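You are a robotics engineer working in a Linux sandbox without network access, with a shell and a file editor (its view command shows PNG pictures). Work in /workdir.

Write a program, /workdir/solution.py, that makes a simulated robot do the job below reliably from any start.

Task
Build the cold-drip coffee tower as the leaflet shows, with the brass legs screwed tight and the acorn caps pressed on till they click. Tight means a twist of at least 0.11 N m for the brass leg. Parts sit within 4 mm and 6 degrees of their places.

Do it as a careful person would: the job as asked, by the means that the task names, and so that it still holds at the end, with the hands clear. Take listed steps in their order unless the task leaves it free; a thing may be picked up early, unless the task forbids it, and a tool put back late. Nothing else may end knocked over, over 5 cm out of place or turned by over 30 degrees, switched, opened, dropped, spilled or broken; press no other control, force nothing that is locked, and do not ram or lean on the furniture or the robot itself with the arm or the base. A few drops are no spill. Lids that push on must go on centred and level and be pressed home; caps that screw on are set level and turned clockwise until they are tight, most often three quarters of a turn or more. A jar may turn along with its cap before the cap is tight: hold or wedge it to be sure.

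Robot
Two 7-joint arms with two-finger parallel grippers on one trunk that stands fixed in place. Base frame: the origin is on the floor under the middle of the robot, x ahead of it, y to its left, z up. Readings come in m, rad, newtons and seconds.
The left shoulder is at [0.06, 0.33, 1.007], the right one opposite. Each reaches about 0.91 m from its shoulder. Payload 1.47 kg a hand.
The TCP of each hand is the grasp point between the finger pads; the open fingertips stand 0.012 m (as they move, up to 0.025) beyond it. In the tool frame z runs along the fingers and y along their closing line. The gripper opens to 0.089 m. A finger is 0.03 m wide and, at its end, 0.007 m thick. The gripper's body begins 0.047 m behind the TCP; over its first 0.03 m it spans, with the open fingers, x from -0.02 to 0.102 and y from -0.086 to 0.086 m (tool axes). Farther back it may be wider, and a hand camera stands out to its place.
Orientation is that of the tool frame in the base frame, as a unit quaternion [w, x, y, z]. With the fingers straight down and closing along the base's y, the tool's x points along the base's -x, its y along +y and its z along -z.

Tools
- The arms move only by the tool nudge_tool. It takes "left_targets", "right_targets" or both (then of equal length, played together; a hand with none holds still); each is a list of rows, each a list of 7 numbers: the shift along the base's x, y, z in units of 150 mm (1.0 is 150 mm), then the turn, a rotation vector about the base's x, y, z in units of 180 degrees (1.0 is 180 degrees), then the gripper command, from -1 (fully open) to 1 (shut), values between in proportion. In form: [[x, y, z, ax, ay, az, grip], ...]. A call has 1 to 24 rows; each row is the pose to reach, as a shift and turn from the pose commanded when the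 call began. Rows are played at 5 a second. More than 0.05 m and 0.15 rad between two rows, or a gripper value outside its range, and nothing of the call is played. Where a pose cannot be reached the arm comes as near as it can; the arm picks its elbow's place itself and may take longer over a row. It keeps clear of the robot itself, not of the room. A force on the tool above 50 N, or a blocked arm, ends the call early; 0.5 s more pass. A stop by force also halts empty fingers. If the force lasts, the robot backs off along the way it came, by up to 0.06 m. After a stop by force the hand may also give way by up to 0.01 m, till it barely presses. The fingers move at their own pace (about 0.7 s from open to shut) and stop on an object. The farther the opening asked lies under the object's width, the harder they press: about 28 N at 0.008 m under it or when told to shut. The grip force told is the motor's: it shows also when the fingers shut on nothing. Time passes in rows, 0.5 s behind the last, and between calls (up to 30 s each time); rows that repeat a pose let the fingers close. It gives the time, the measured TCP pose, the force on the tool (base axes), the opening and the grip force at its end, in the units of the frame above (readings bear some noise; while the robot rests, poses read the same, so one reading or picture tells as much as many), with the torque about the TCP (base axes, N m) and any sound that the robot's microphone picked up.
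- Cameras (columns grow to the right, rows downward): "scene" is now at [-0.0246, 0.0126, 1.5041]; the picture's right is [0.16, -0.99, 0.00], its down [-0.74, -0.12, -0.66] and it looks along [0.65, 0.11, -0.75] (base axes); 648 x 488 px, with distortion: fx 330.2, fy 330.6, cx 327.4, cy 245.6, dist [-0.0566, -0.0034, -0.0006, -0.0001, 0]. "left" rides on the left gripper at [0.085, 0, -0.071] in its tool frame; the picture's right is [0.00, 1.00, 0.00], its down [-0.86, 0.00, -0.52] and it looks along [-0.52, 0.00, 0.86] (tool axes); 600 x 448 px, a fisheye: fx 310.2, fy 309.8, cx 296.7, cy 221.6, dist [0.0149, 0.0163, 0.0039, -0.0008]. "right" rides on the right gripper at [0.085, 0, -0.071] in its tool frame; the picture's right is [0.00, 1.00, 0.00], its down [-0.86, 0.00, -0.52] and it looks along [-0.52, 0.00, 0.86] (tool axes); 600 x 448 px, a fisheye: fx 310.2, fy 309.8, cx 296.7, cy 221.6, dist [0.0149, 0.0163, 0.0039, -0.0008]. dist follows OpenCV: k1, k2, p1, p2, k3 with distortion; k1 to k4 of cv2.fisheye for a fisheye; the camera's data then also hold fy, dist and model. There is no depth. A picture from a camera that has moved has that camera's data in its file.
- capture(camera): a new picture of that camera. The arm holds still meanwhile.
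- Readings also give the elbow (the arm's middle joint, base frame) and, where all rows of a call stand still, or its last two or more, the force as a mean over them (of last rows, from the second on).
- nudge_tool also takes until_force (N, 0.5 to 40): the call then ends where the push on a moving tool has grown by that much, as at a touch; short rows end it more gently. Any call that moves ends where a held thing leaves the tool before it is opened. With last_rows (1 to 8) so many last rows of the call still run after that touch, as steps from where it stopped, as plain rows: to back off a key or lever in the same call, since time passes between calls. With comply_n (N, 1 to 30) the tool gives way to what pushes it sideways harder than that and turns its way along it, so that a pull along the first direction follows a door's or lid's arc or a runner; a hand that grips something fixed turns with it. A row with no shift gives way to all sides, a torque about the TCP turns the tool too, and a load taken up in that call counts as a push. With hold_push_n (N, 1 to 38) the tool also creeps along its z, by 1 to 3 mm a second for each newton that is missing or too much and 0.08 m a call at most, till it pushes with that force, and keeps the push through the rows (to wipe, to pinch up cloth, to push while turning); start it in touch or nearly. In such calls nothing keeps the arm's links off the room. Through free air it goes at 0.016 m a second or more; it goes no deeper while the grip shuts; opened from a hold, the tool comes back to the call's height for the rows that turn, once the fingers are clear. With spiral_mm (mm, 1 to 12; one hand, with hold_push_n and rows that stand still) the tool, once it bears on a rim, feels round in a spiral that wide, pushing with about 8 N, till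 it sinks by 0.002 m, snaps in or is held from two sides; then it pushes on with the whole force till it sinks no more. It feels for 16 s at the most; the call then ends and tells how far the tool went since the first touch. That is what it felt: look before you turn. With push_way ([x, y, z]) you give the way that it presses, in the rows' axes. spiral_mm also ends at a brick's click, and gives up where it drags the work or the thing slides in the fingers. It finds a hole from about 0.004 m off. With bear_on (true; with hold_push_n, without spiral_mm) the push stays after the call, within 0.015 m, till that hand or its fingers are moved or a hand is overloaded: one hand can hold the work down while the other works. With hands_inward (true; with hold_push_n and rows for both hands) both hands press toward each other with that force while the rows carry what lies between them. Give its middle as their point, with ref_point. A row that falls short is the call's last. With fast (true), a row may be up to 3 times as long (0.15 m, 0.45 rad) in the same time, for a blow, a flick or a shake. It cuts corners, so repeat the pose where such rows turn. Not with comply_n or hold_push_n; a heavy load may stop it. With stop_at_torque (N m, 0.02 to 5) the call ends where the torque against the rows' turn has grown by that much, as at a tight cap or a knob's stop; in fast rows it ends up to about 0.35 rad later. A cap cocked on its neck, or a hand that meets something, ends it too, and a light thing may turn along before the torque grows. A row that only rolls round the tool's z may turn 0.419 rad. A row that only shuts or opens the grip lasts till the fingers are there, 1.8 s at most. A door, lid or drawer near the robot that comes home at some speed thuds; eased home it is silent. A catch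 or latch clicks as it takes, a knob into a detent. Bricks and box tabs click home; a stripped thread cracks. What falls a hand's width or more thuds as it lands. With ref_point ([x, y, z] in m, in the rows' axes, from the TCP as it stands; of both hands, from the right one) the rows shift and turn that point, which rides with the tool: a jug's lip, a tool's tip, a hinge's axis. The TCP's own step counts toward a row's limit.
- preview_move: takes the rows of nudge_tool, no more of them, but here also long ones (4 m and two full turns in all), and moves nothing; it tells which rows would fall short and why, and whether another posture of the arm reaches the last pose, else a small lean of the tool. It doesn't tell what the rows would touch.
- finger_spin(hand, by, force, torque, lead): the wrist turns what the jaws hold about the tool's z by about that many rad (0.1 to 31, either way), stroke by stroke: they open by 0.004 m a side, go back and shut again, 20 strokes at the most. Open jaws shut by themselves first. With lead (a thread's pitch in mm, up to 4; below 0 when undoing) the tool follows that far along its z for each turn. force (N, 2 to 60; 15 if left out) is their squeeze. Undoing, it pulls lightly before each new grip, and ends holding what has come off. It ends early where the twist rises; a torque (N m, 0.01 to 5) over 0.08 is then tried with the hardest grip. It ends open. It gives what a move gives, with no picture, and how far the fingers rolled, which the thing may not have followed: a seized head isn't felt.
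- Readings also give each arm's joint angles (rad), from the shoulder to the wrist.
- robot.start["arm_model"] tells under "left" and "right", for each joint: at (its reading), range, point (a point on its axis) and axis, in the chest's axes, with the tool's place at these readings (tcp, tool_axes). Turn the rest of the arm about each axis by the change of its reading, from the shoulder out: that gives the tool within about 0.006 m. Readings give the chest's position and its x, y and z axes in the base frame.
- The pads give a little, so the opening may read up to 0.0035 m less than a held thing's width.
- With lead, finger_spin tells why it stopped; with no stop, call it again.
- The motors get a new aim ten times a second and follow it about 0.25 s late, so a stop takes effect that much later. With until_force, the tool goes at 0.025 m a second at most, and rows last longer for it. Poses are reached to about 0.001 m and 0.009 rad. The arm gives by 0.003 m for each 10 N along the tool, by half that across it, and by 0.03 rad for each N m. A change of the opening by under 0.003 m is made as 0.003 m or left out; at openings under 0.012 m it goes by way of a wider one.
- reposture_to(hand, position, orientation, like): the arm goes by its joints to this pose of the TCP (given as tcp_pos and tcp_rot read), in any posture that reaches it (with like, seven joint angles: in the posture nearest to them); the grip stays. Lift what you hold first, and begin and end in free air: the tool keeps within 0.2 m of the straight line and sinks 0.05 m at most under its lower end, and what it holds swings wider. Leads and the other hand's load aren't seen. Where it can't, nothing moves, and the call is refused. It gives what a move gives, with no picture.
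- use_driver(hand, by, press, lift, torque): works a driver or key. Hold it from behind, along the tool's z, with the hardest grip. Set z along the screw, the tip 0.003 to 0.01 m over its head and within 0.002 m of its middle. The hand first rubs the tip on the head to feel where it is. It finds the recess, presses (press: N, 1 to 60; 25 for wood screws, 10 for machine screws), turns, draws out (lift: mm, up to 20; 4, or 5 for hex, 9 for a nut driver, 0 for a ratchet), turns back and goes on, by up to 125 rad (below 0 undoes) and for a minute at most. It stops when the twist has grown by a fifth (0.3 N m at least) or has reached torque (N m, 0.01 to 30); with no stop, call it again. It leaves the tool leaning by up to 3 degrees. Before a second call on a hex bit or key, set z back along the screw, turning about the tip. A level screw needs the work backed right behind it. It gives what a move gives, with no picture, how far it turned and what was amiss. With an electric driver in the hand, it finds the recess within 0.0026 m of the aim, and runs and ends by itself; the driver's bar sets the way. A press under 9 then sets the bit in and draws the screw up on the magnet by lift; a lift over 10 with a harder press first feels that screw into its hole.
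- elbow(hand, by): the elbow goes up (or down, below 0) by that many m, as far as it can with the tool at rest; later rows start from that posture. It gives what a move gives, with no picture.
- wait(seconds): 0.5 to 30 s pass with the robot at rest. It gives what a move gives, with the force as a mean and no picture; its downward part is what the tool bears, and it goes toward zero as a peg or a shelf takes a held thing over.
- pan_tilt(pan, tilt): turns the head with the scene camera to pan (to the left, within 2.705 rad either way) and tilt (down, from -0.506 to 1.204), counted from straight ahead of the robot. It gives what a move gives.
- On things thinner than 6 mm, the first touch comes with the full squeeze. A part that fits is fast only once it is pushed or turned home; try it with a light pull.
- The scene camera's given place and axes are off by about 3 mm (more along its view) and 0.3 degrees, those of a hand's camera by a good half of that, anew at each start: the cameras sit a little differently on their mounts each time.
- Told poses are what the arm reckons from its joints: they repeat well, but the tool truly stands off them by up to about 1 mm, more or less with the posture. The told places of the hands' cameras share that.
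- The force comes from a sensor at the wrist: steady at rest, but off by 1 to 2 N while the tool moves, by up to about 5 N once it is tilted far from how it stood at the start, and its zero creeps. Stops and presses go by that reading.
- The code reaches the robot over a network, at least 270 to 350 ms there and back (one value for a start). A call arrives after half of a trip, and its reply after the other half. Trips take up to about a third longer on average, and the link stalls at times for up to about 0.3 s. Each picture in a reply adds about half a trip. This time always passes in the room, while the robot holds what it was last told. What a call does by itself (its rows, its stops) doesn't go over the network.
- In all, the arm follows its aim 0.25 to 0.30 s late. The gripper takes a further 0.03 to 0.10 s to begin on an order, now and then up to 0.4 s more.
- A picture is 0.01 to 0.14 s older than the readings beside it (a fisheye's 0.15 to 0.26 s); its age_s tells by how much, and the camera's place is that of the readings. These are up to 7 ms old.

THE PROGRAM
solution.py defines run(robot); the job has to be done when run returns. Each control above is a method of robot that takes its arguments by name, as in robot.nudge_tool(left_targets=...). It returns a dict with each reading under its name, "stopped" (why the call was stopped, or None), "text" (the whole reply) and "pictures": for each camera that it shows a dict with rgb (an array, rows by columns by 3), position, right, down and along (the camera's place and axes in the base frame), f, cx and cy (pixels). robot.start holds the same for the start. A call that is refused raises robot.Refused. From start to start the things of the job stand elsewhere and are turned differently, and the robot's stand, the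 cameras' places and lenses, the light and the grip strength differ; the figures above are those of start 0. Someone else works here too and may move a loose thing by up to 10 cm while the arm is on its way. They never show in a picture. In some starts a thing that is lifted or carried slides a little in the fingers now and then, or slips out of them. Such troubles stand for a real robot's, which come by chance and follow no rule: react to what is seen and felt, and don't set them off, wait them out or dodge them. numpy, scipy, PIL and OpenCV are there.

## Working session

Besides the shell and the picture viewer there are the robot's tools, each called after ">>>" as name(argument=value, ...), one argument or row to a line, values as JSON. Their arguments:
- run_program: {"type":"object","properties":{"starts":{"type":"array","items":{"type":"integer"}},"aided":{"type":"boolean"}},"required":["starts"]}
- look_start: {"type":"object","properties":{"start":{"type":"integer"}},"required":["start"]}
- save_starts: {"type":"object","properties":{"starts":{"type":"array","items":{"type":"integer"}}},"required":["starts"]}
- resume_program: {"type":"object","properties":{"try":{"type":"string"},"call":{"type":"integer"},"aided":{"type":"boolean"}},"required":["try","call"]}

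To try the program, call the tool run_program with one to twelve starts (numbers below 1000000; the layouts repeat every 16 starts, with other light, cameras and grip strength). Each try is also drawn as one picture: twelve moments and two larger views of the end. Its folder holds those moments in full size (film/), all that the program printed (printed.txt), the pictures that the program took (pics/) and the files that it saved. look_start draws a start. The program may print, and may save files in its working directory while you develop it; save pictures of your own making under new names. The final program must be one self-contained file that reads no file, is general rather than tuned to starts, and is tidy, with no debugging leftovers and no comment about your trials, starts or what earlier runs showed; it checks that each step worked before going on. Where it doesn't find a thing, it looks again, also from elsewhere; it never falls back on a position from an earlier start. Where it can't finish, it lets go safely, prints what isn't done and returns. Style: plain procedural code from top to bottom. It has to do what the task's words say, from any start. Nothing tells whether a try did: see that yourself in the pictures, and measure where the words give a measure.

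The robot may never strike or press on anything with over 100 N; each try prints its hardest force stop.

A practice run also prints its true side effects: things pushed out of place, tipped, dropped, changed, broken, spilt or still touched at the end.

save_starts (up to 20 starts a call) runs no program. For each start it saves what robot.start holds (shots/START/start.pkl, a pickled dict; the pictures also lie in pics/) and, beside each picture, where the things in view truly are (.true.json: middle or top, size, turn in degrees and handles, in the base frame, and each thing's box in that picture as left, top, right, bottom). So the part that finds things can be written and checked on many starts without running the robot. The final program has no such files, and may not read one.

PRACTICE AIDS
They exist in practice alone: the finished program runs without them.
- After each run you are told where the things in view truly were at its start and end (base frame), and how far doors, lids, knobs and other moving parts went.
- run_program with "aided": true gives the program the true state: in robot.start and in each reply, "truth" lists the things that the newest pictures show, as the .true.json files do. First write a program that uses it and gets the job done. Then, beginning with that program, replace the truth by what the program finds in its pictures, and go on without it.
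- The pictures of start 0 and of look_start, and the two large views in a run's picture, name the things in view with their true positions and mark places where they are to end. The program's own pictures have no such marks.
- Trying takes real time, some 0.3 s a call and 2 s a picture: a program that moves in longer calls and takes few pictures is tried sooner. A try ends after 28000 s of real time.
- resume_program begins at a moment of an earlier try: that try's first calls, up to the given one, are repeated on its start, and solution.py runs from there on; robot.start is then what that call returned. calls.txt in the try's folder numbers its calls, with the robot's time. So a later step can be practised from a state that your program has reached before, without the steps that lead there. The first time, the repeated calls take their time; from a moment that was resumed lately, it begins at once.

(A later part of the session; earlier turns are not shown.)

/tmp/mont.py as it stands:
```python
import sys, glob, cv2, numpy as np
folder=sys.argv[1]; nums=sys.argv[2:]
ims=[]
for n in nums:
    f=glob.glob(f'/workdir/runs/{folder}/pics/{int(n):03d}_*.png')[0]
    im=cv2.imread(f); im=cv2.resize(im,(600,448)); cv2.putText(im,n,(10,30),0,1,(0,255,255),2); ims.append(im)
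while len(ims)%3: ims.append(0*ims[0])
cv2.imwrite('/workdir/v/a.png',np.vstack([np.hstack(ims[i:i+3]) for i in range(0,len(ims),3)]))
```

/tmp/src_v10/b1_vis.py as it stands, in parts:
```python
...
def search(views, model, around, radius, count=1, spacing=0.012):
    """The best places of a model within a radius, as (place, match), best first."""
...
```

>>> resume_program(
  try="043_start109",
  call=457,
  aided=true,
)

```text
start 109: the program ran to its end; ended at 1738 s after 140 calls; force stops 0; side effects: none; picture: runs/046_start109/film.png
truly, at the start (base frame, m): coffee tower base middle [0.652, 0.204, 0.77], turned -148.0 degrees; wide-hole shelf middle [0.593, 0.526, 0.785], turned -90.0 degrees; narrow-hole shelf middle [0.757, 0.526, 0.785], turned -90.0 degrees; black post middle [0.525, 0.01, 0.819], turned -90.0 degrees; black post middle [0.605, 0.01, 0.819], turned -90.0 degrees; black post middle [0.685, 0.01, 0.819], turned -90.0 degrees; black post middle [0.765, 0.01, 0.819], turned -90.0 degrees; cold brew carafe middle [0.53, -0.168, 0.801], turned -90.0 degrees; grounds cup middle [0.64, -0.178, 0.795], turned -90.0 degrees; stem filter middle [0.585, -0.092, 0.802], turned -90.0 degrees; drip tank middle [0.76, -0.165, 0.811], turned -90.0 degrees; drip tank lid middle [0.723, -0.064, 0.777], turned -90.0 degrees; brass leg middle [0.555, 0.39, 0.832], turned -90.0 degrees; brass leg middle [0.635, 0.39, 0.832], turned -90.0 degrees; brass leg middle [0.715, 0.39, 0.832], turned -90.0 degrees; brass leg middle [0.795, 0.39, 0.832], turned -90.0 degrees
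truly, at the end (base frame, m): coffee tower base middle [0.562, 0.18, 0.77], turned -147.0 degrees; wide-hole shelf middle [0.561, 0.18, 0.895], turned -147.0 degrees; narrow-hole shelf middle [0.562, 0.18, 1.002], turned -148.0 degrees; black post middle [0.539, 0.108, 0.959], turned -84.0 degrees; black post middle [0.487, 0.189, 0.959], turned -71.0 degrees; black post middle [0.585, 0.252, 0.959], turned -67.0 degrees; cold brew carafe middle [0.562, 0.18, 0.819], turned -75.0 degrees; grounds cup middle [0.561, 0.179, 0.913], turned -58.0 degrees; stem filter middle [0.56, 0.179, 0.924], turned -68.0 degrees; drip tank middle [0.76, -0.165, 0.811], turned -90.0 degrees; drip tank lid middle [0.723, -0.064, 0.777], turned -90.0 degrees; brass leg middle [0.636, 0.17, 0.85], turned -113.0 degrees; brass leg middle [0.585, 0.251, 0.85], turned -105.0 degrees; brass leg middle [0.539, 0.108, 0.85], turned -114.0 degrees; brass leg middle [0.487, 0.189, 0.85], turned -112.0 degrees; acorn cap middle [0.51, -0.038, 0.77], turned -90.0 degrees
FAILED there is no room for the hand at the acorn cap
Stopped: the right arm was stopped: out of reach.
FAILED there is no room for the hand at the acorn cap
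Stopped: the right arm was stopped: out of reach.
The left hand stays where it is: the left arm was stopped: out of reach.
The right hand stays where it is: the right arm was stopped: out of reach.
Stopped: the right arm was stopped: out of reach.
The left hand stays where it is: the left arm was stopped: out of reach.
Not done: press caps, set tank, set lid
```

```bash
cd /workdir && cp /tmp/final_v4.py solution.py; cut -c1-230 runs/046_start109/log.txt
```

```text
     > ===== press_caps call 457
     > ===== cap3 call 457
     > plan acorn cap 1.749 take [ 0.6524 -0.0864  0.7926  0.3902  0.5   ] put [0.6371 0.172  1.0411 0.7159 0.5   ]
 458 1288.5 r 513.1 137.5 1108.1 F[-0.2, 0.1, 0.0] Tz-0.02 gap34.0 J6,7 [1.1, -0.4]   
 459 capture right #0
     > tower narrow-hole shelf [ 0.   0.2  0.  -7.3] 0.543 TRUE-est -0.3 -0.4 z0.0 tilt 0 yaw -0.9
 460 1291.9 r 617.8 154.7 1067.6 F[-0.2, 0.2, -0.1] Tz-0.03 gap34.0 J6,7 [1.1, -0.4]   
 461 capture right #1
 462 1296.4 r 652.1 -86.7 831.3 F[-0.1, 0.2, -0.3] Tz-0.02 gap34.0 J6,7 [0.6, -0.9]   
 463 capture right #2
     > sighted acorn cap [-0.3 -0.3  0.   0. ] 0.7678 
 464 1298.4 r 652.2 -86.6 831.4 F[-0.1, 0.2, -0.2] Tz-0.02 gap34.0 J6,7 [0.6, -0.9]   
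 465 1300.8 r 652.3 -86.2 792.5 F[-0.2, 0.2, -0.2] Tz-0.02 gap34.0 J6,7 [0.5, -0.9] {'until_force': 3}  
 466 1302.1 r 652.3 -86.2 792.7 F[-0.1, 0.3, -0.3] Tz-0.03 gap34.0 J6,7 [0.5, -0.9]   
 467 capture right #3
     > sighted acorn cap [ 0.2 -0.8  0.   0. ] 0.6944 
 468 1304.0 r 652.3 -87.2 792.8 F[-0.2, 0.1, -0.2] Tz-0.02 gap34.0 J6,7 [0.5, -1.0]   
 469 1305.7 r 652.4 -87.3 792.9 F[-0.2, 0.1, 0.1] Tz-0.04 gap18.0 J6,7 [0.6, -0.9]   
 470 1308.1 r 652.3 -87.5 833.0 F[-0.1, 0.1, -0.5] Tz-0.02 gap18.0 J6,7 [0.6, -0.9]   
 471 capture right #4
     > hold acorn cap [ 0.  -0.5 -0.3  0.   0.3] 0.6468 [-0.  -0.5 -0.7  0.   2.8] 0.648 
 472 1312.8 r 722.1 159.9 1010.2 F[-0.2, 0.2, -0.4] Tz-0.03 gap18.0 J6,7 [0.9, -0.4]   
 473 1314.5 r 727.4 160.7 1009.8 F[-0.2, 0.3, -0.3] Tz-0.03 gap24.8 J6,7 [0.9, -0.4]   ['heard: thud']
     > NOTE dropped acorn cap [0.7274 0.1607 1.0098]
     > SLIPPED
 474 1315.7 r 727.4 160.6 1009.8 F[-0.1, 0.3, -0.2] Tz-0.03 gap34.0 J6,7 [0.9, -0.4]   
 475 1319.6 r 556.2 -142.5 1056.5 F[-0.4, 0.0, -0.6] Tz-0.01 gap34.0 J6,7 [1.1, -0.3]   
 476 1322.8 r 399.8 -419.6 1099.8 F[0.0, 0.5, -0.2] Tz0.0 gap34.0 J6,7 [1.6, -0.4]   
 477 1327.7 l 697.4 160.6 1000.0 F[-0.4, 0.1, 0.2] Tz0.0 gap60.7 J6,7 [0.9, 0.1]   
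 478 capture left #5
 479 1332.8 l 400.0 420.3 1099.8 F[-0.5, -0.4, 0.0] Tz0.0 gap60.7 J6,7 [1.5, 0.0]   
 480 1334.3 r 399.9 -419.4 1099.7 F[-0.1, 0.3, -0.2] Tz-0.01 gap34.0 J6,7 [1.6, -0.4]   
 481 1338.1 l 637.5 240.2 1047.1 F[-0.4, 0.2, 0.1] Tz-0.01 gap60.7 J6,7 [1.0, 0.0]   
 482 capture left #6
 483 1342.0 l 399.4 420.2 1100.2 F[-0.6, -0.6, -0.1] Tz0.0 gap60.7 J6,7 [1.5, 0.0]   
     > hunt acorn cap 0.2274 [0.6845 0.1357 0.755  0.    ]
     > hunt askew 0.5547 [0.6517 0.1855 0.7969] 
 484 1360.3 r 399.9 -419.4 1099.7 F[-0.2, 0.2, -0.3] Tz-0.01 gap34.0 J6,7 [1.6, -0.4]   
 485 1364.2 l 618.4 242.2 1046.8 F[-0.6, -0.3, 0.1] Tz0.01 gap60.7 J6,7 [0.9, 0.0]   
 486 capture left #7
 487 1368.1 l 400.1 420.2 1100.2 F[-0.4, -0.7, -0.2] Tz0.0 gap60.7 J6,7 [1.5, 0.0]   
 488 1371.7 r 524.5 -116.7 1053.9 F[-0.2, 0.2, -0.4] Tz-0.01 gap34.0 J6,7 [1.3, -0.3]   
 489 1375.0 r 625.2 132.2 1053.6 F[-0.3, 0.3, -0.4] Tz-0.02 gap34.0 J6,7 [1.4, -0.3]   
 490 capture right #8
     > closer [(0.63, array([ -3.,  -5., -29.]), 84)] 
     > hunt askew 0.3889 [0.8538 0.2218 0.7539] 
     > hunt askew 0.3704 [0.6108 0.1634 0.785 ] 
 491 1384.5 r 637.6 80.7 999.8 F[-0.2, 0.1, -0.5] Tz-0.01 gap34.0 J6,7 [1.3, -0.4]   
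 492 capture right #9
     > hunt acorn cap 0.432 [0.8227 0.2683 0.755  0.    ]
     > hunt askew 0.6953 [0.8211 0.2698 0.7619] 
 493 1420.0 r 399.5 -419.9 1100.1 F[-0.1, 0.3, -0.2] Tz0.0 gap34.0 J6,7 [1.6, -0.4]   
 494 1424.5 l 760.9 324.5 901.7 F[-0.4, -0.2, 0.2] Tz0.0 gap60.7 J6,7 [0.8, 0.0]   
 495 capture left #10
 496 1429.0 l 399.4 420.3 1100.1 F[-0.4, -0.2, 0.1] Tz-0.01 gap60.7 J6,7 [1.5, 0.0]   
 497 1430.5 r 399.6 -419.5 1100.0 F[-0.5, 0.3, -0.4] Tz0.0 gap34.0 J6,7 [1.6, -0.4]   
 498 1435.6 l 760.8 215.1 902.3 F[-0.5, -0.4, 0.4] Tz0.02 gap60.7 J6,7 [0.8, 0.1]   
 499 capture left #11
 500 1440.8 l 400.0 420.2 1100.3 F[-0.3, -0.5, 0.5] Tz0.0 gap60.7 J6,7 [1.5, 0.0]   
     > closer [(0.65, array([-0., -1.,  4.]), 76)] 
     > NOTE arms 1 0.1217
 501 1449.7 r 399.6 -419.6 1100.0 F[-0.2, 0.2, -0.2] Tz-0.01 gap34.0 J6,7 [1.6, -0.4]   
     > NOTE askew [(0.122, [0.814, 0.278, 0.787, -0.921, 0.5], 0.019, False), (0.126, [0.811, 0.281, 0.787, -0.921, 0.7], 0.019, False)]
 502 1455.4 l 813.7 277.9 825.5 F[-0.6, -0.2, 0.0] Tz0.04 gap32.9 J6,7 [0.8, -1.2]   
 503 capture left #12
     > sighted acorn cap [-0.2  0.6 -0.7  0.  -8.7  0.7] 0.6932 
 504 1457.3 l 813.8 278.9 825.8 F[-0.5, -0.1, -0.1] Tz0.03 gap32.9 J6,7 [0.8, -1.2]   
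 505 1459.8 l 813.5 279.3 786.7 F[-0.4, 0.0, 0.3] Tz0.03 gap32.9 J6,7 [0.8, -1.2] {'until_force': 3}  
 506 1461.0 l 813.6 279.2 786.6 F[-0.5, 0.0, -0.1] Tz0.03 gap32.9 J6,7 [0.8, -1.2]   
 507 capture left #13
     > sighted acorn cap [ -0.1   0.1  -3.7   0.  -32.7 -19.2] 0.7408 
 508 1462.9 l 813.8 279.9 786.7 F[-0.3, 0.1, 0.1] Tz0.01 gap32.9 J6,7 [0.7, -1.2]   
 509 1464.5 l 813.9 280.9 790.0 F[-1.3, 0.8, 3.9] Tz0.05 gap0.0 J6,7 [0.7, -1.2]   
 510 1466.4 l 813.8 281.0 790.1 F[-0.4, 0.0, 0.2] Tz0.02 gap32.9 J6,7 [0.7, -1.2]   
 511 1468.1 l 813.1 279.6 824.7 F[-0.4, -0.1, 0.0] Tz0.02 gap32.9 J6,7 [0.8, -1.2]   
 512 1471.3 l 790.1 269.4 999.6 F[-0.5, -0.2, 0.1] Tz0.02 gap32.9 J6,7 [1.1, -0.1]   
 513 capture left #14
 514 1474.3 l 730.2 348.8 999.8 F[-0.3, -0.1, 0.6] Tz0.0 gap32.9 J6,7 [1.0, -0.1]   
 515 capture left #15
     > hunt acorn cap 0.5159 [0.8197 0.2563 0.755  0.    ]
     > hunt askew 0.7401 [0.8194 0.2591 0.7641] 
 516 1494.0 l 759.6 314.5 904.1 F[-0.1, -0.2, 0.2] Tz0.01 gap32.9 J6,7 [0.8, -0.1]   
 517 capture left #16
 518 1497.0 l 759.3 204.2 904.0 F[-0.3, -0.5, 0.4] Tz0.01 gap32.9 J6,7 [0.8, -0.1]   
 519 capture left #17
     > closer [(0.66, array([ 1., -3.,  7.]), 28)] 
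     > NOTE arms 1 1
     > NOTE askew []
     > Unfinished: there is no room for the hand at the acorn cap
 520 1507.5 r 399.5 -419.6 1100.0 F[-0.4, 0.3, -0.4] Tz-0.01 gap48.8 J6,7 [1.6, -0.4]   
 521 1509.0 r 399.5 -419.6 1100.0 F[-0.5, 0.3, -0.4] Tz-0.01 gap48.8 J6,7 [1.6, -0.4]   
     > ===== cap2 call 521
     > plan acorn cap 1.573 take [ 0.558  -0.0373  0.7905  0.7313  0.15  ] put [0.4875 0.1892 1.039  0.8819 0.15  ]
 522 1514.0 r 470.1 -101.4 1105.2 F[-0.3, 0.0, -0.5] Tz0.0 gap34.0 J6,7 [1.6, -0.4]   
 523 1517.0 r 520.7 129.9 1107.7 F[-0.4, 0.3, -0.5] Tz-0.02 gap34.0 J6,7 [1.7, -0.4]   
 524 capture right #18
     > tower narrow-hole shelf [-0.4 -0.4  0.  -1.2] 0.5026 TRUE-est 0.2 0.0 z0.0 tilt 0 yaw -0.8
 525 1519.6 r 480.3 161.9 1075.5 F[-0.6, 0.3, -0.6] Tz-0.02 gap34.0 J6,7 [1.6, -0.4]   ['right hand out of reach, approached as far as the arm can: row 4 (row 4: the arm would meet the other arm; short by 0.014 m and 0.0 rad)']
     > Unfinished: the right arm was stopped: out of reach
 526 1520.8 l 759.3 204.4 904.1 F[-0.3, -0.2, 0.2] Tz0.01 gap48.0 J6,7 [0.8, -0.1]   
 527 1525.6 l 399.9 420.1 1099.9 F[-0.2, -0.3, -0.1] Tz0.01 gap48.0 J6,7 [1.5, 0.1]   
 528 1527.2 r 480.4 162.0 1075.7 F[-0.4, 0.4, -0.5] Tz-0.02 gap48.8 J6,7 [1.6, -0.4]   
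 529 1530.6 r 439.9 -129.0 1088.0 F[-0.6, 0.1, -0.7] Tz-0.01 gap48.8 J6,7 [1.5, -0.3]   
 530 1533.6 r 400.2 -420.2 1100.6 F[-0.6, 0.4, -0.6] Tz-0.01 gap48.8 J6,7 [1.6, -0.4]   
     > ===== cap2 call 530
     > plan acorn cap 2.064 take [ 0.558  -0.0373  0.7926  0.7313  0.5   ] put [0.6366 0.1711 1.0411 0.7154 0.5   ]
 531 1538.2 r 465.7 -97.3 1105.1 F[0.0, 0.3, -0.4] Tz-0.02 gap34.0 J6,7 [1.4, -0.3]   
 532 1541.2 r 513.2 137.8 1107.9 F[-0.5, 0.4, -0.3] Tz-0.04 gap34.0 J6,7 [1.1, -0.4]   
 533 capture right #19
     > tower narrow-hole shelf [0.5 0.1 0.  3.2] 0.5224 TRUE-est -0.4 -0.0 z0.0 tilt 0 yaw -1.0
 534 1544.5 r 618.6 155.4 1068.4 F[-0.5, 0.2, -0.4] Tz-0.03 gap34.0 J6,7 [1.2, -0.4]   
 535 capture right #20
 536 1549.3 r 557.6 -36.9 834.6 F[-0.2, 0.4, -0.2] Tz-0.02 gap34.0 J6,7 [0.6, -1.2]   
 537 capture right #21
     > sighted acorn cap [-0.3 -0.3  0.   0. ] 0.7484 TRUE-est 0.3 -0.4 z0.0 tilt 0
 538 1551.2 r 557.6 -36.9 834.7 F[-0.3, 0.4, -0.4] Tz-0.03 gap34.0 J6,7 [0.6, -1.2]   
 539 1553.9 r 558.1 -37.3 792.1 F[-0.4, 0.5, -0.5] Tz-0.03 gap34.0 J6,7 [0.6, -1.4] {'until_force': 3}  
 540 1555.1 r 558.1 -37.4 792.4 F[-0.3, 0.5, -0.5] Tz-0.03 gap34.0 J6,7 [0.6, -1.4]   
 541 capture right #22
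     > sighted acorn cap [ 0.8 -0.3  0.   0. ] 0.7631 TRUE-est -0.5 -0.1 z0.0 tilt 0
 542 1557.1 r 558.0 -38.0 792.8 F[-0.3, 0.4, -0.5] Tz-0.03 gap34.0 J6,7 [0.6, -1.3]   
 543 1558.7 r 558.1 -38.0 792.8 F[-0.2, 0.4, -0.4] Tz-0.03 gap18.0 J6,7 [0.6, -1.3]   
 544 1561.2 r 558.3 -38.5 832.9 F[-0.5, 0.3, -0.8] Tz-0.04 gap18.0 J6,7 [0.6, -1.3]   
 545 capture right #23
     > hold acorn cap [-0.2 -0.5 -0.1  0.   0.4] 0.6921 [-0.5 -0.5 -0.7  0.  -1.4] 0.6874 TRUE-est -0.0 1.1 z-0.0 tilt 0
 546 1565.7 r 702.7 119.9 1002.9 F[-0.4, 0.2, -0.8] Tz-0.02 gap18.0 J6,7 [1.1, -0.4]   
 547 1567.3 r 707.1 120.1 1002.4 F[-0.5, 0.4, -0.5] Tz-0.04 gap25.2 J6,7 [1.1, -0.4]   ['heard: thud']
     > NOTE dropped acorn cap [0.7071 0.1201 1.0024]
     > SLIPPED
 548 1568.6 r 707.1 120.0 1002.4 F[-0.4, 0.4, -0.5] Tz-0.04 gap34.0 J6,7 [1.1, -0.4]   
 549 1572.2 r 546.1 -163.1 1053.8 F[-0.3, 0.6, -0.3] Tz-0.02 gap34.0 J6,7 [1.3, -0.4]   
 550 1575.2 r 399.2 -420.4 1100.1 F[-0.2, 0.5, -0.6] Tz-0.01 gap34.0 J6,7 [1.6, -0.5]   
 551 1580.2 l 677.1 120.0 1015.9 F[-0.1, -0.4, 0.2] Tz0.02 gap48.0 J6,7 [1.0, -0.0]   
 552 capture left #24
 553 1585.1 l 399.5 420.4 1099.9 F[-0.2, -0.7, 0.0] Tz0.0 gap48.0 J6,7 [1.5, 0.1]   
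 554 1586.6 r 399.4 -420.1 1100.0 F[-0.5, 0.1, -0.4] Tz-0.01 gap34.0 J6,7 [1.6, -0.5]   
 555 1590.7 l 617.5 199.9 1055.7 F[-0.4, -0.5, 0.2] Tz0.03 gap48.0 J6,7 [1.0, -0.0]   
 556 capture left #25
 557 1594.8 l 400.0 419.8 1100.1 F[-0.1, -0.6, 0.2] Tz0.0 gap48.0 J6,7 [1.5, 0.1]   
     > hunt acorn cap 0.4067 [0.6842 0.0012 0.761  0.    ]
     > hunt askew 0.6154 [0.8494 0.0725 0.7629] 
 558 1612.5 r 399.4 -420.1 1100.0 F[-0.5, 0.4, -0.5] Tz0.0 gap34.0 J6,7 [1.6, -0.5]   
 559 1616.8 l 651.8 231.3 1049.7 F[-0.1, -0.5, 0.2] Tz0.02 gap48.0 J6,7 [1.2, 0.1]   
 560 1620.9 l 789.7 127.4 902.6 F[-0.2, -0.3, 0.1] Tz0.01 gap48.0 J6,7 [1.0, -0.0]   
 561 capture left #26
 562 1624.8 l 629.1 248.3 1071.0 F[-0.3, -0.4, 0.4] Tz0.01 gap48.0 J6,7 [1.2, 0.1]   
 563 1627.9 l 399.9 420.3 1100.5 F[-0.5, -0.6, -0.1] Tz0.0 gap48.0 J6,7 [1.5, 0.1]   
 564 1629.4 r 399.9 -419.6 1099.9 F[-0.5, 0.4, -0.6] Tz-0.01 gap34.0 J6,7 [1.6, -0.5]   
 565 1633.3 l 646.3 165.4 1057.3 F[0.0, -0.6, 0.0] Tz0.01 gap48.0 J6,7 [1.2, 0.1]   
 566 1636.8 l 789.4 17.6 903.2 F[-0.6, -0.3, 0.2] Tz0.03 gap48.0 J6,7 [0.8, -0.0]   
 567 capture left #27
 568 1641.7 l 625.3 186.9 1070.2 F[-0.6, -0.2, 0.1] Tz0.02 gap48.0 J6,7 [1.1, 0.1]   
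 569 1645.7 l 400.2 419.7 1100.1 F[-0.2, -0.5, 0.1] Tz0.0 gap48.0 J6,7 [1.5, 0.2]   
     > closer [(0.72, array([-5.,  1.,  1.]), 86)] TRUE-est 0.4 0.2 -1.1 tilt 90 est 86
     > NOTE arms 1 0.4747
 570 1653.8 r 399.9 -419.7 1099.9 F[-0.6, 0.4, -0.4] Tz0.0 gap34.0 J6,7 [1.6, -0.5]   
     > NOTE askew [(0.475, [0.829, 0.068, 0.785, 0.353, 0.7], 0.019, False), (0.54, [0.834, 0.079, 0.786, -0.432, 0.5], 0.019, False)]
 571 1658.6 l 670.9 198.5 1059.6 F[-0.4, -0.5, 0.3] Tz0.02 gap32.9 J6,7 [0.9, 0.7]   
 572 1662.0 l 828.6 68.6 871.2 F[-0.3, -0.4, 0.5] Tz0.04 gap32.9 J6,7 [0.7, 1.1]   
 573 capture left #28
     > sighted acorn cap [-1.2  0.7 -0.1  0.   5.3 -0.5] 0.4652 TRUE-est 1.6 -0.5 -1.0 tilt 90 est 86
 574 1664.0 l 828.6 68.6 871.3 F[-0.3, -0.5, 0.4] Tz0.04 gap32.9 J6,7 [0.7, 1.1]   
 575 1668.8 l 837.5 64.7 818.2 F[-0.2, 0.1, 0.3] Tz-0.01 gap32.9 J6,7 [0.6, 1.2] {'until_force': 3} row 18 (left hand): the arm was blocked (forearm on something outside) ['the left forearm leant on something, up to 59 N', 'hardes
 576 1671.3 l 836.6 64.4 852.1 F[-0.3, -0.3, 0.1] Tz0.02 gap32.9 J6,7 [0.6, 1.2]   ['the left forearm leant on something, up to 8 N', 'hardest press of base, trunk or arm so far: 58 N']
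 577 1674.5 l 812.8 73.8 996.8 F[-0.2, 0.0, 0.0] Tz0.01 gap32.9 J6,7 [0.8, 0.1]   ['hardest press of base, trunk or arm so far: 58 N']
 578 capture left #29
 579 1677.5 l 752.9 154.3 1000.0 F[-0.5, -0.3, 0.2] Tz0.03 gap32.9 J6,7 [1.1, 0.1]   ['hardest press of base, trunk or arm so far: 58 N']
 580 capture left #30
     > hunt acorn cap 0.6118 [0.8465 0.0732 0.755  0.    ]
     > hunt askew 0.7424 [0.8467 0.0733 0.7676] TRUE-est -336.7 -111.3 2.4 tilt 0 est 14
 581 1697.5 l 786.5 128.0 907.7 F[-0.4, -0.5, 0.0] Tz0.02 gap32.9 J6,7 [1.0, 0.1]   ['hardest press of base, trunk or arm so far: 58 N']
 582 capture left #31
 583 1700.6 l 786.7 18.3 908.0 F[-0.5, -0.4, 0.3] Tz0.03 gap32.9 J6,7 [0.9, 0.1]   ['hardest press of base, trunk or arm so far: 58 N']
 584 capture left #32
     > closer [(0.71, array([-2.,  1., -4.]), 93)] TRUE-est 0.1 -0.0 -1.0 tilt 90 est 93
     > NOTE arms 0.5447 1
     > NOTE askew [(0.545, [0.834, 0.079, 0.786, -0.406, 0.5], 0.019, False), (0.668, [0.827, 0.082, 0.786, -0.406, 0.5], 0.017, np.False_)]
     > Unfinished: there is no room for the hand at the acorn cap
 585 1709.3 r 399.7 -419.8 1100.1 F[-0.4, 0.7, -0.7] Tz-0.01 gap49.2 J6,7 [1.6, -0.5]   ['hardest press of base, trunk or arm so far: 58 N']
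 586 1710.8 r 399.7 -419.8 1100.1 F[-0.4, 0.8, -0.8] Tz-0.01 gap49.2 J6,7 [1.6, -0.5]   ['hardest press of base, trunk or arm so far: 58 N']
     > ===== cap1 call 586
     > plan acorn cap 1.959 take [ 0.5101 -0.0373  0.7905  1.1766  0.15  ] put [0.4876 0.1887 1.039  0.8814 0.15  ]
 587 1715.7 r 470.1 -101.8 1104.7 F[-0.4, 0.4, -0.7] Tz-0.01 gap34.0 J6,7 [1.6, -0.4]   ['hardest press of base, trunk or arm so far: 58 N']
 588 1718.1 r 508.9 74.5 1107.0 F[-0.5, 0.6, -1.0] Tz-0.02 gap34.0 J6,7 [1.7, -0.4]   ['right hand out of reach, approached as far as the arm can: row 7 (row 7: the arm would meet the other arm; short by 0.027 m and 0.052 rad)', '
     > Unfinished: the right arm was stopped: out of reach
 589 1719.7 l 786.7 18.4 908.0 F[-0.4, -0.3, -0.1] Tz0.02 gap48.0 J6,7 [0.9, 0.1]   ['hardest press of base, trunk or arm so far: 58 N']
 590 1721.9 l 739.7 68.2 942.5 F[-0.7, -0.1, 0.2] Tz0.01 gap48.0 J6,7 [0.8, 0.2]   ['left hand out of reach, approached as far as the arm can: row 4 (row 4: the arm would meet the other arm; short by 0.009 m and 0.0 rad)', 'hardes
 591 1723.5 r 508.7 74.5 1107.1 F[-0.6, 0.6, -0.8] Tz-0.02 gap49.2 J6,7 [1.7, -0.4]   ['hardest press of base, trunk or arm so far: 58 N']
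 592 1725.0 r 506.7 68.6 1106.9 F[-0.3, 0.5, -0.5] Tz-0.01 gap49.2 J6,7 [1.6, -0.4]   ['right hand out of reach, approached as far as the arm can: row 2 (row 2: the arm would meet the other arm; short by 0.024 m and 0.052 rad)', '
     > ===== cap1 call 592
     > plan acorn cap 2.614 take [ 0.5101 -0.0373  0.7926  1.1766  0.5   ] put [0.6372 0.1714 1.0411 0.7153 0.5   ]
 593 1728.1 r 511.8 123.1 1107.7 F[-0.6, 0.8, -0.7] Tz-0.06 gap34.0 J6,7 [1.1, -0.3]   ['right hand out of reach, approached as far as the arm can: row 4 (row 4: the arm would meet the other arm; short by 0.015 m and 0.07 rad)', '
     > Unfinished: the right arm was stopped: out of reach
 594 1729.4 l 739.4 67.9 942.0 F[-0.4, -0.5, 0.2] Tz0.03 gap62.8 J6,7 [0.8, 0.2]   ['hardest press of base, trunk or arm so far: 58 N']
 595 1730.9 l 739.4 67.6 951.7 F[-0.7, -0.2, -0.2] Tz0.01 gap62.8 J6,7 [0.8, 0.2]   ['left hand out of reach, approached as far as the arm can: row 2 (row 2: the arm would meet the other arm; short by 0.037 m and 0.035 rad)', 'har
 596 1732.5 r 512.3 122.4 1107.8 F[-0.6, 0.7, -0.7] Tz-0.06 gap49.2 J6,7 [1.1, -0.3]   ['hardest press of base, trunk or arm so far: 58 N']
 597 1737.9 r 400.4 -420.4 1100.0 F[-0.6, 0.5, -0.7] Tz-0.01 gap49.2 J6,7 [1.5, -0.2]   ['hardest press of base, trunk or arm so far: 58 N']
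```

View /workdir/runs/046_start109/film.png

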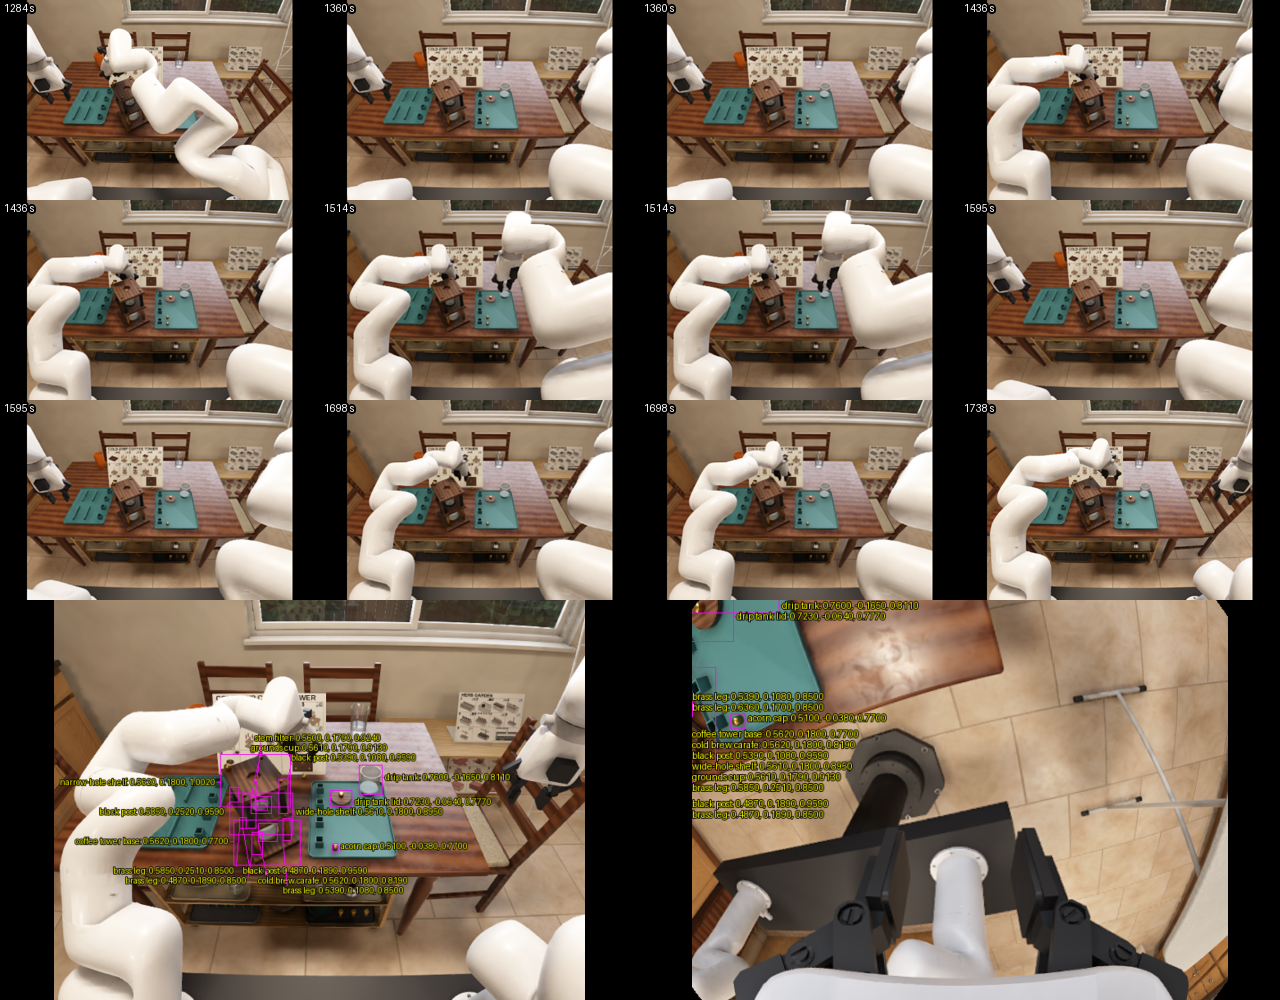

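```bash
cd /workdir && grep -n "dbg" src/e_handle.py | cut -c1-200; python3 - <<'E'
import glob,re
for f in sorted(glob.glob('/workdir/runs/04[0-6]_*/log.txt')+glob.glob('/workdir/runs/03[6-9]_*/log.txt')):
    L=open(f).read().split('\n')
    for i,l in enumerate(L):
        if 'NOTE askew [(' in l:
            cost=re.search(r'\[\(([\d.]+)',l).group(1)
            seg=[]
            for m in L[i+1:i+22]:
                if 'NOTE askew' in m or 'hunt' in m or '=====' in m: break
                seg.append(m)
            sg=[re.sub(r'\s+',' ',m[m.index('sighted')+8:])[:62] for m in seg if 'sighted' in m]
            gaps=[re.search(r'gap([\d.]+)',m).group(1) for m in seg if ' gap' in m]
            touch=any('TOUCH' in m for m in seg[:6]); lean=any('leant' in m for m in seg)
            print(f.split('/')[-2][:3]+f.split('/')[-2][9:],cost,'T' if touch else '-', 'LEANT' if lean else '', sg[1:2], ' '.join(gaps[3:10]))
E
```

```text
68:    dbg('closer', [(round(score, 2), np.round((middle_of(part, other) - middle) * 1000), round(np.degrees(np.linalg.norm(other[4:])))) for other, score in best_first(found)[:1]], TRUTH6(part, best_
102:        dbg('hunt', part['name'], standing, found and found[0][0])
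105:            dbg('hunt askew', score, middle_of(part, place), TRUTH6(part, place))
134:            dbg('sighted', part['name'], (place - thing['place']) * 1000, score, TRUTH6(part, place))
138:            dbg('sighted', part['name'], (place - thing['place']) * 1000, score, TRUTH(part, place))
214:    dbg('hold', part['name'], (kept - arm['hold']) * 1000, merit(kept), (slid - arm['hold']) * 1000, merit(slid),
218:    if has_slid: dbg('NOTE slid', apart(pixel(slid), pixel(kept)))
234:        dbg('NOTE set back')
278:    dbg('tower', part['name'], (place - host['place']) * 1000, score, TRUTH(host['part'], place))
337:    dbg('over seat', (arm['position'] - home[:3]) * 1000)
340:        dbg('NOTE pushed', (arm['position'] - home[:3]) * 1000)
344:        dbg('after spiral', (arm['position'] - home[:3]) * 1000)
410:        dbg('NOTE aside', pose, lying)
420:        dbg('NOTE down', (arm['position'] - pose[:3]) * 1000)
480:    dbg('NOTE arms', own, other)
488:    dbg('NOTE askew', [(round(float(way[0]), 3), np.round(way[1], 3).tolist(), *way[2:]) for way in ways[:2]])
506:    dbg('seated', part['name'], (place - seat) * 1000, score, TRUTH(part, place))
509:        dbg('NOTE resighted', (place - seat) * 1000)
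525:        dbg('NOTE not home')
558:            dbg('SLIPPED')Traceback (most recent call last):
  File "<stdin>", line 6, in <module>
AttributeError: 'NoneType' object has no attribute 'group'
```

```bash
cd /workdir && python3 - <<'E'
import glob,re
for f in sorted(glob.glob('/workdir/runs/04[0-6]_*/log.txt')+glob.glob('/workdir/runs/03[6-9]_*/log.txt')):
    L=open(f).read().split('\n')
    for i,l in enumerate(L):
        if 'NOTE askew [(' in l:
            cost=re.search(r'\[\((?:np.float64\()?(-?[\d.]+)',l).group(1)
            seg=[]
            for m in L[i+1:i+22]:
                if 'NOTE askew' in m or 'hunt' in m or '=====' in m: break
                seg.append(m)
            sg=[re.sub(r'\s+',' ',m[m.index('sighted')+8:])[:110] for m in seg if 'sighted' in m]
            gaps=[re.search(r'gap([\d.]+)',m).group(1) for m in seg if ' gap' in m]
            touch=any('TOUCH' in m for m in seg[:6]); lean=any('leant' in m for m in seg)
            print(f.split('/')[-2][:3]+f.split('/')[-2][9:],cost,'T' if touch else '-', 'LEANT' if lean else '', sg[-1:], ' '.join(gaps[4:8]))
E
```

```text
Traceback (most recent call last):
  File "<stdin>", line 6, in <module>
AttributeError: 'NoneType' object has no attribute 'group'
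```

```bash
cd /workdir && python3 /tmp/mont.py 046_start109 $(ls runs/046_start109/pics/*.png | xargs -n1 basename | grep -v '^000' | sed -n '13,18p' | cut -c1-3)
```

```text
(no output)
```

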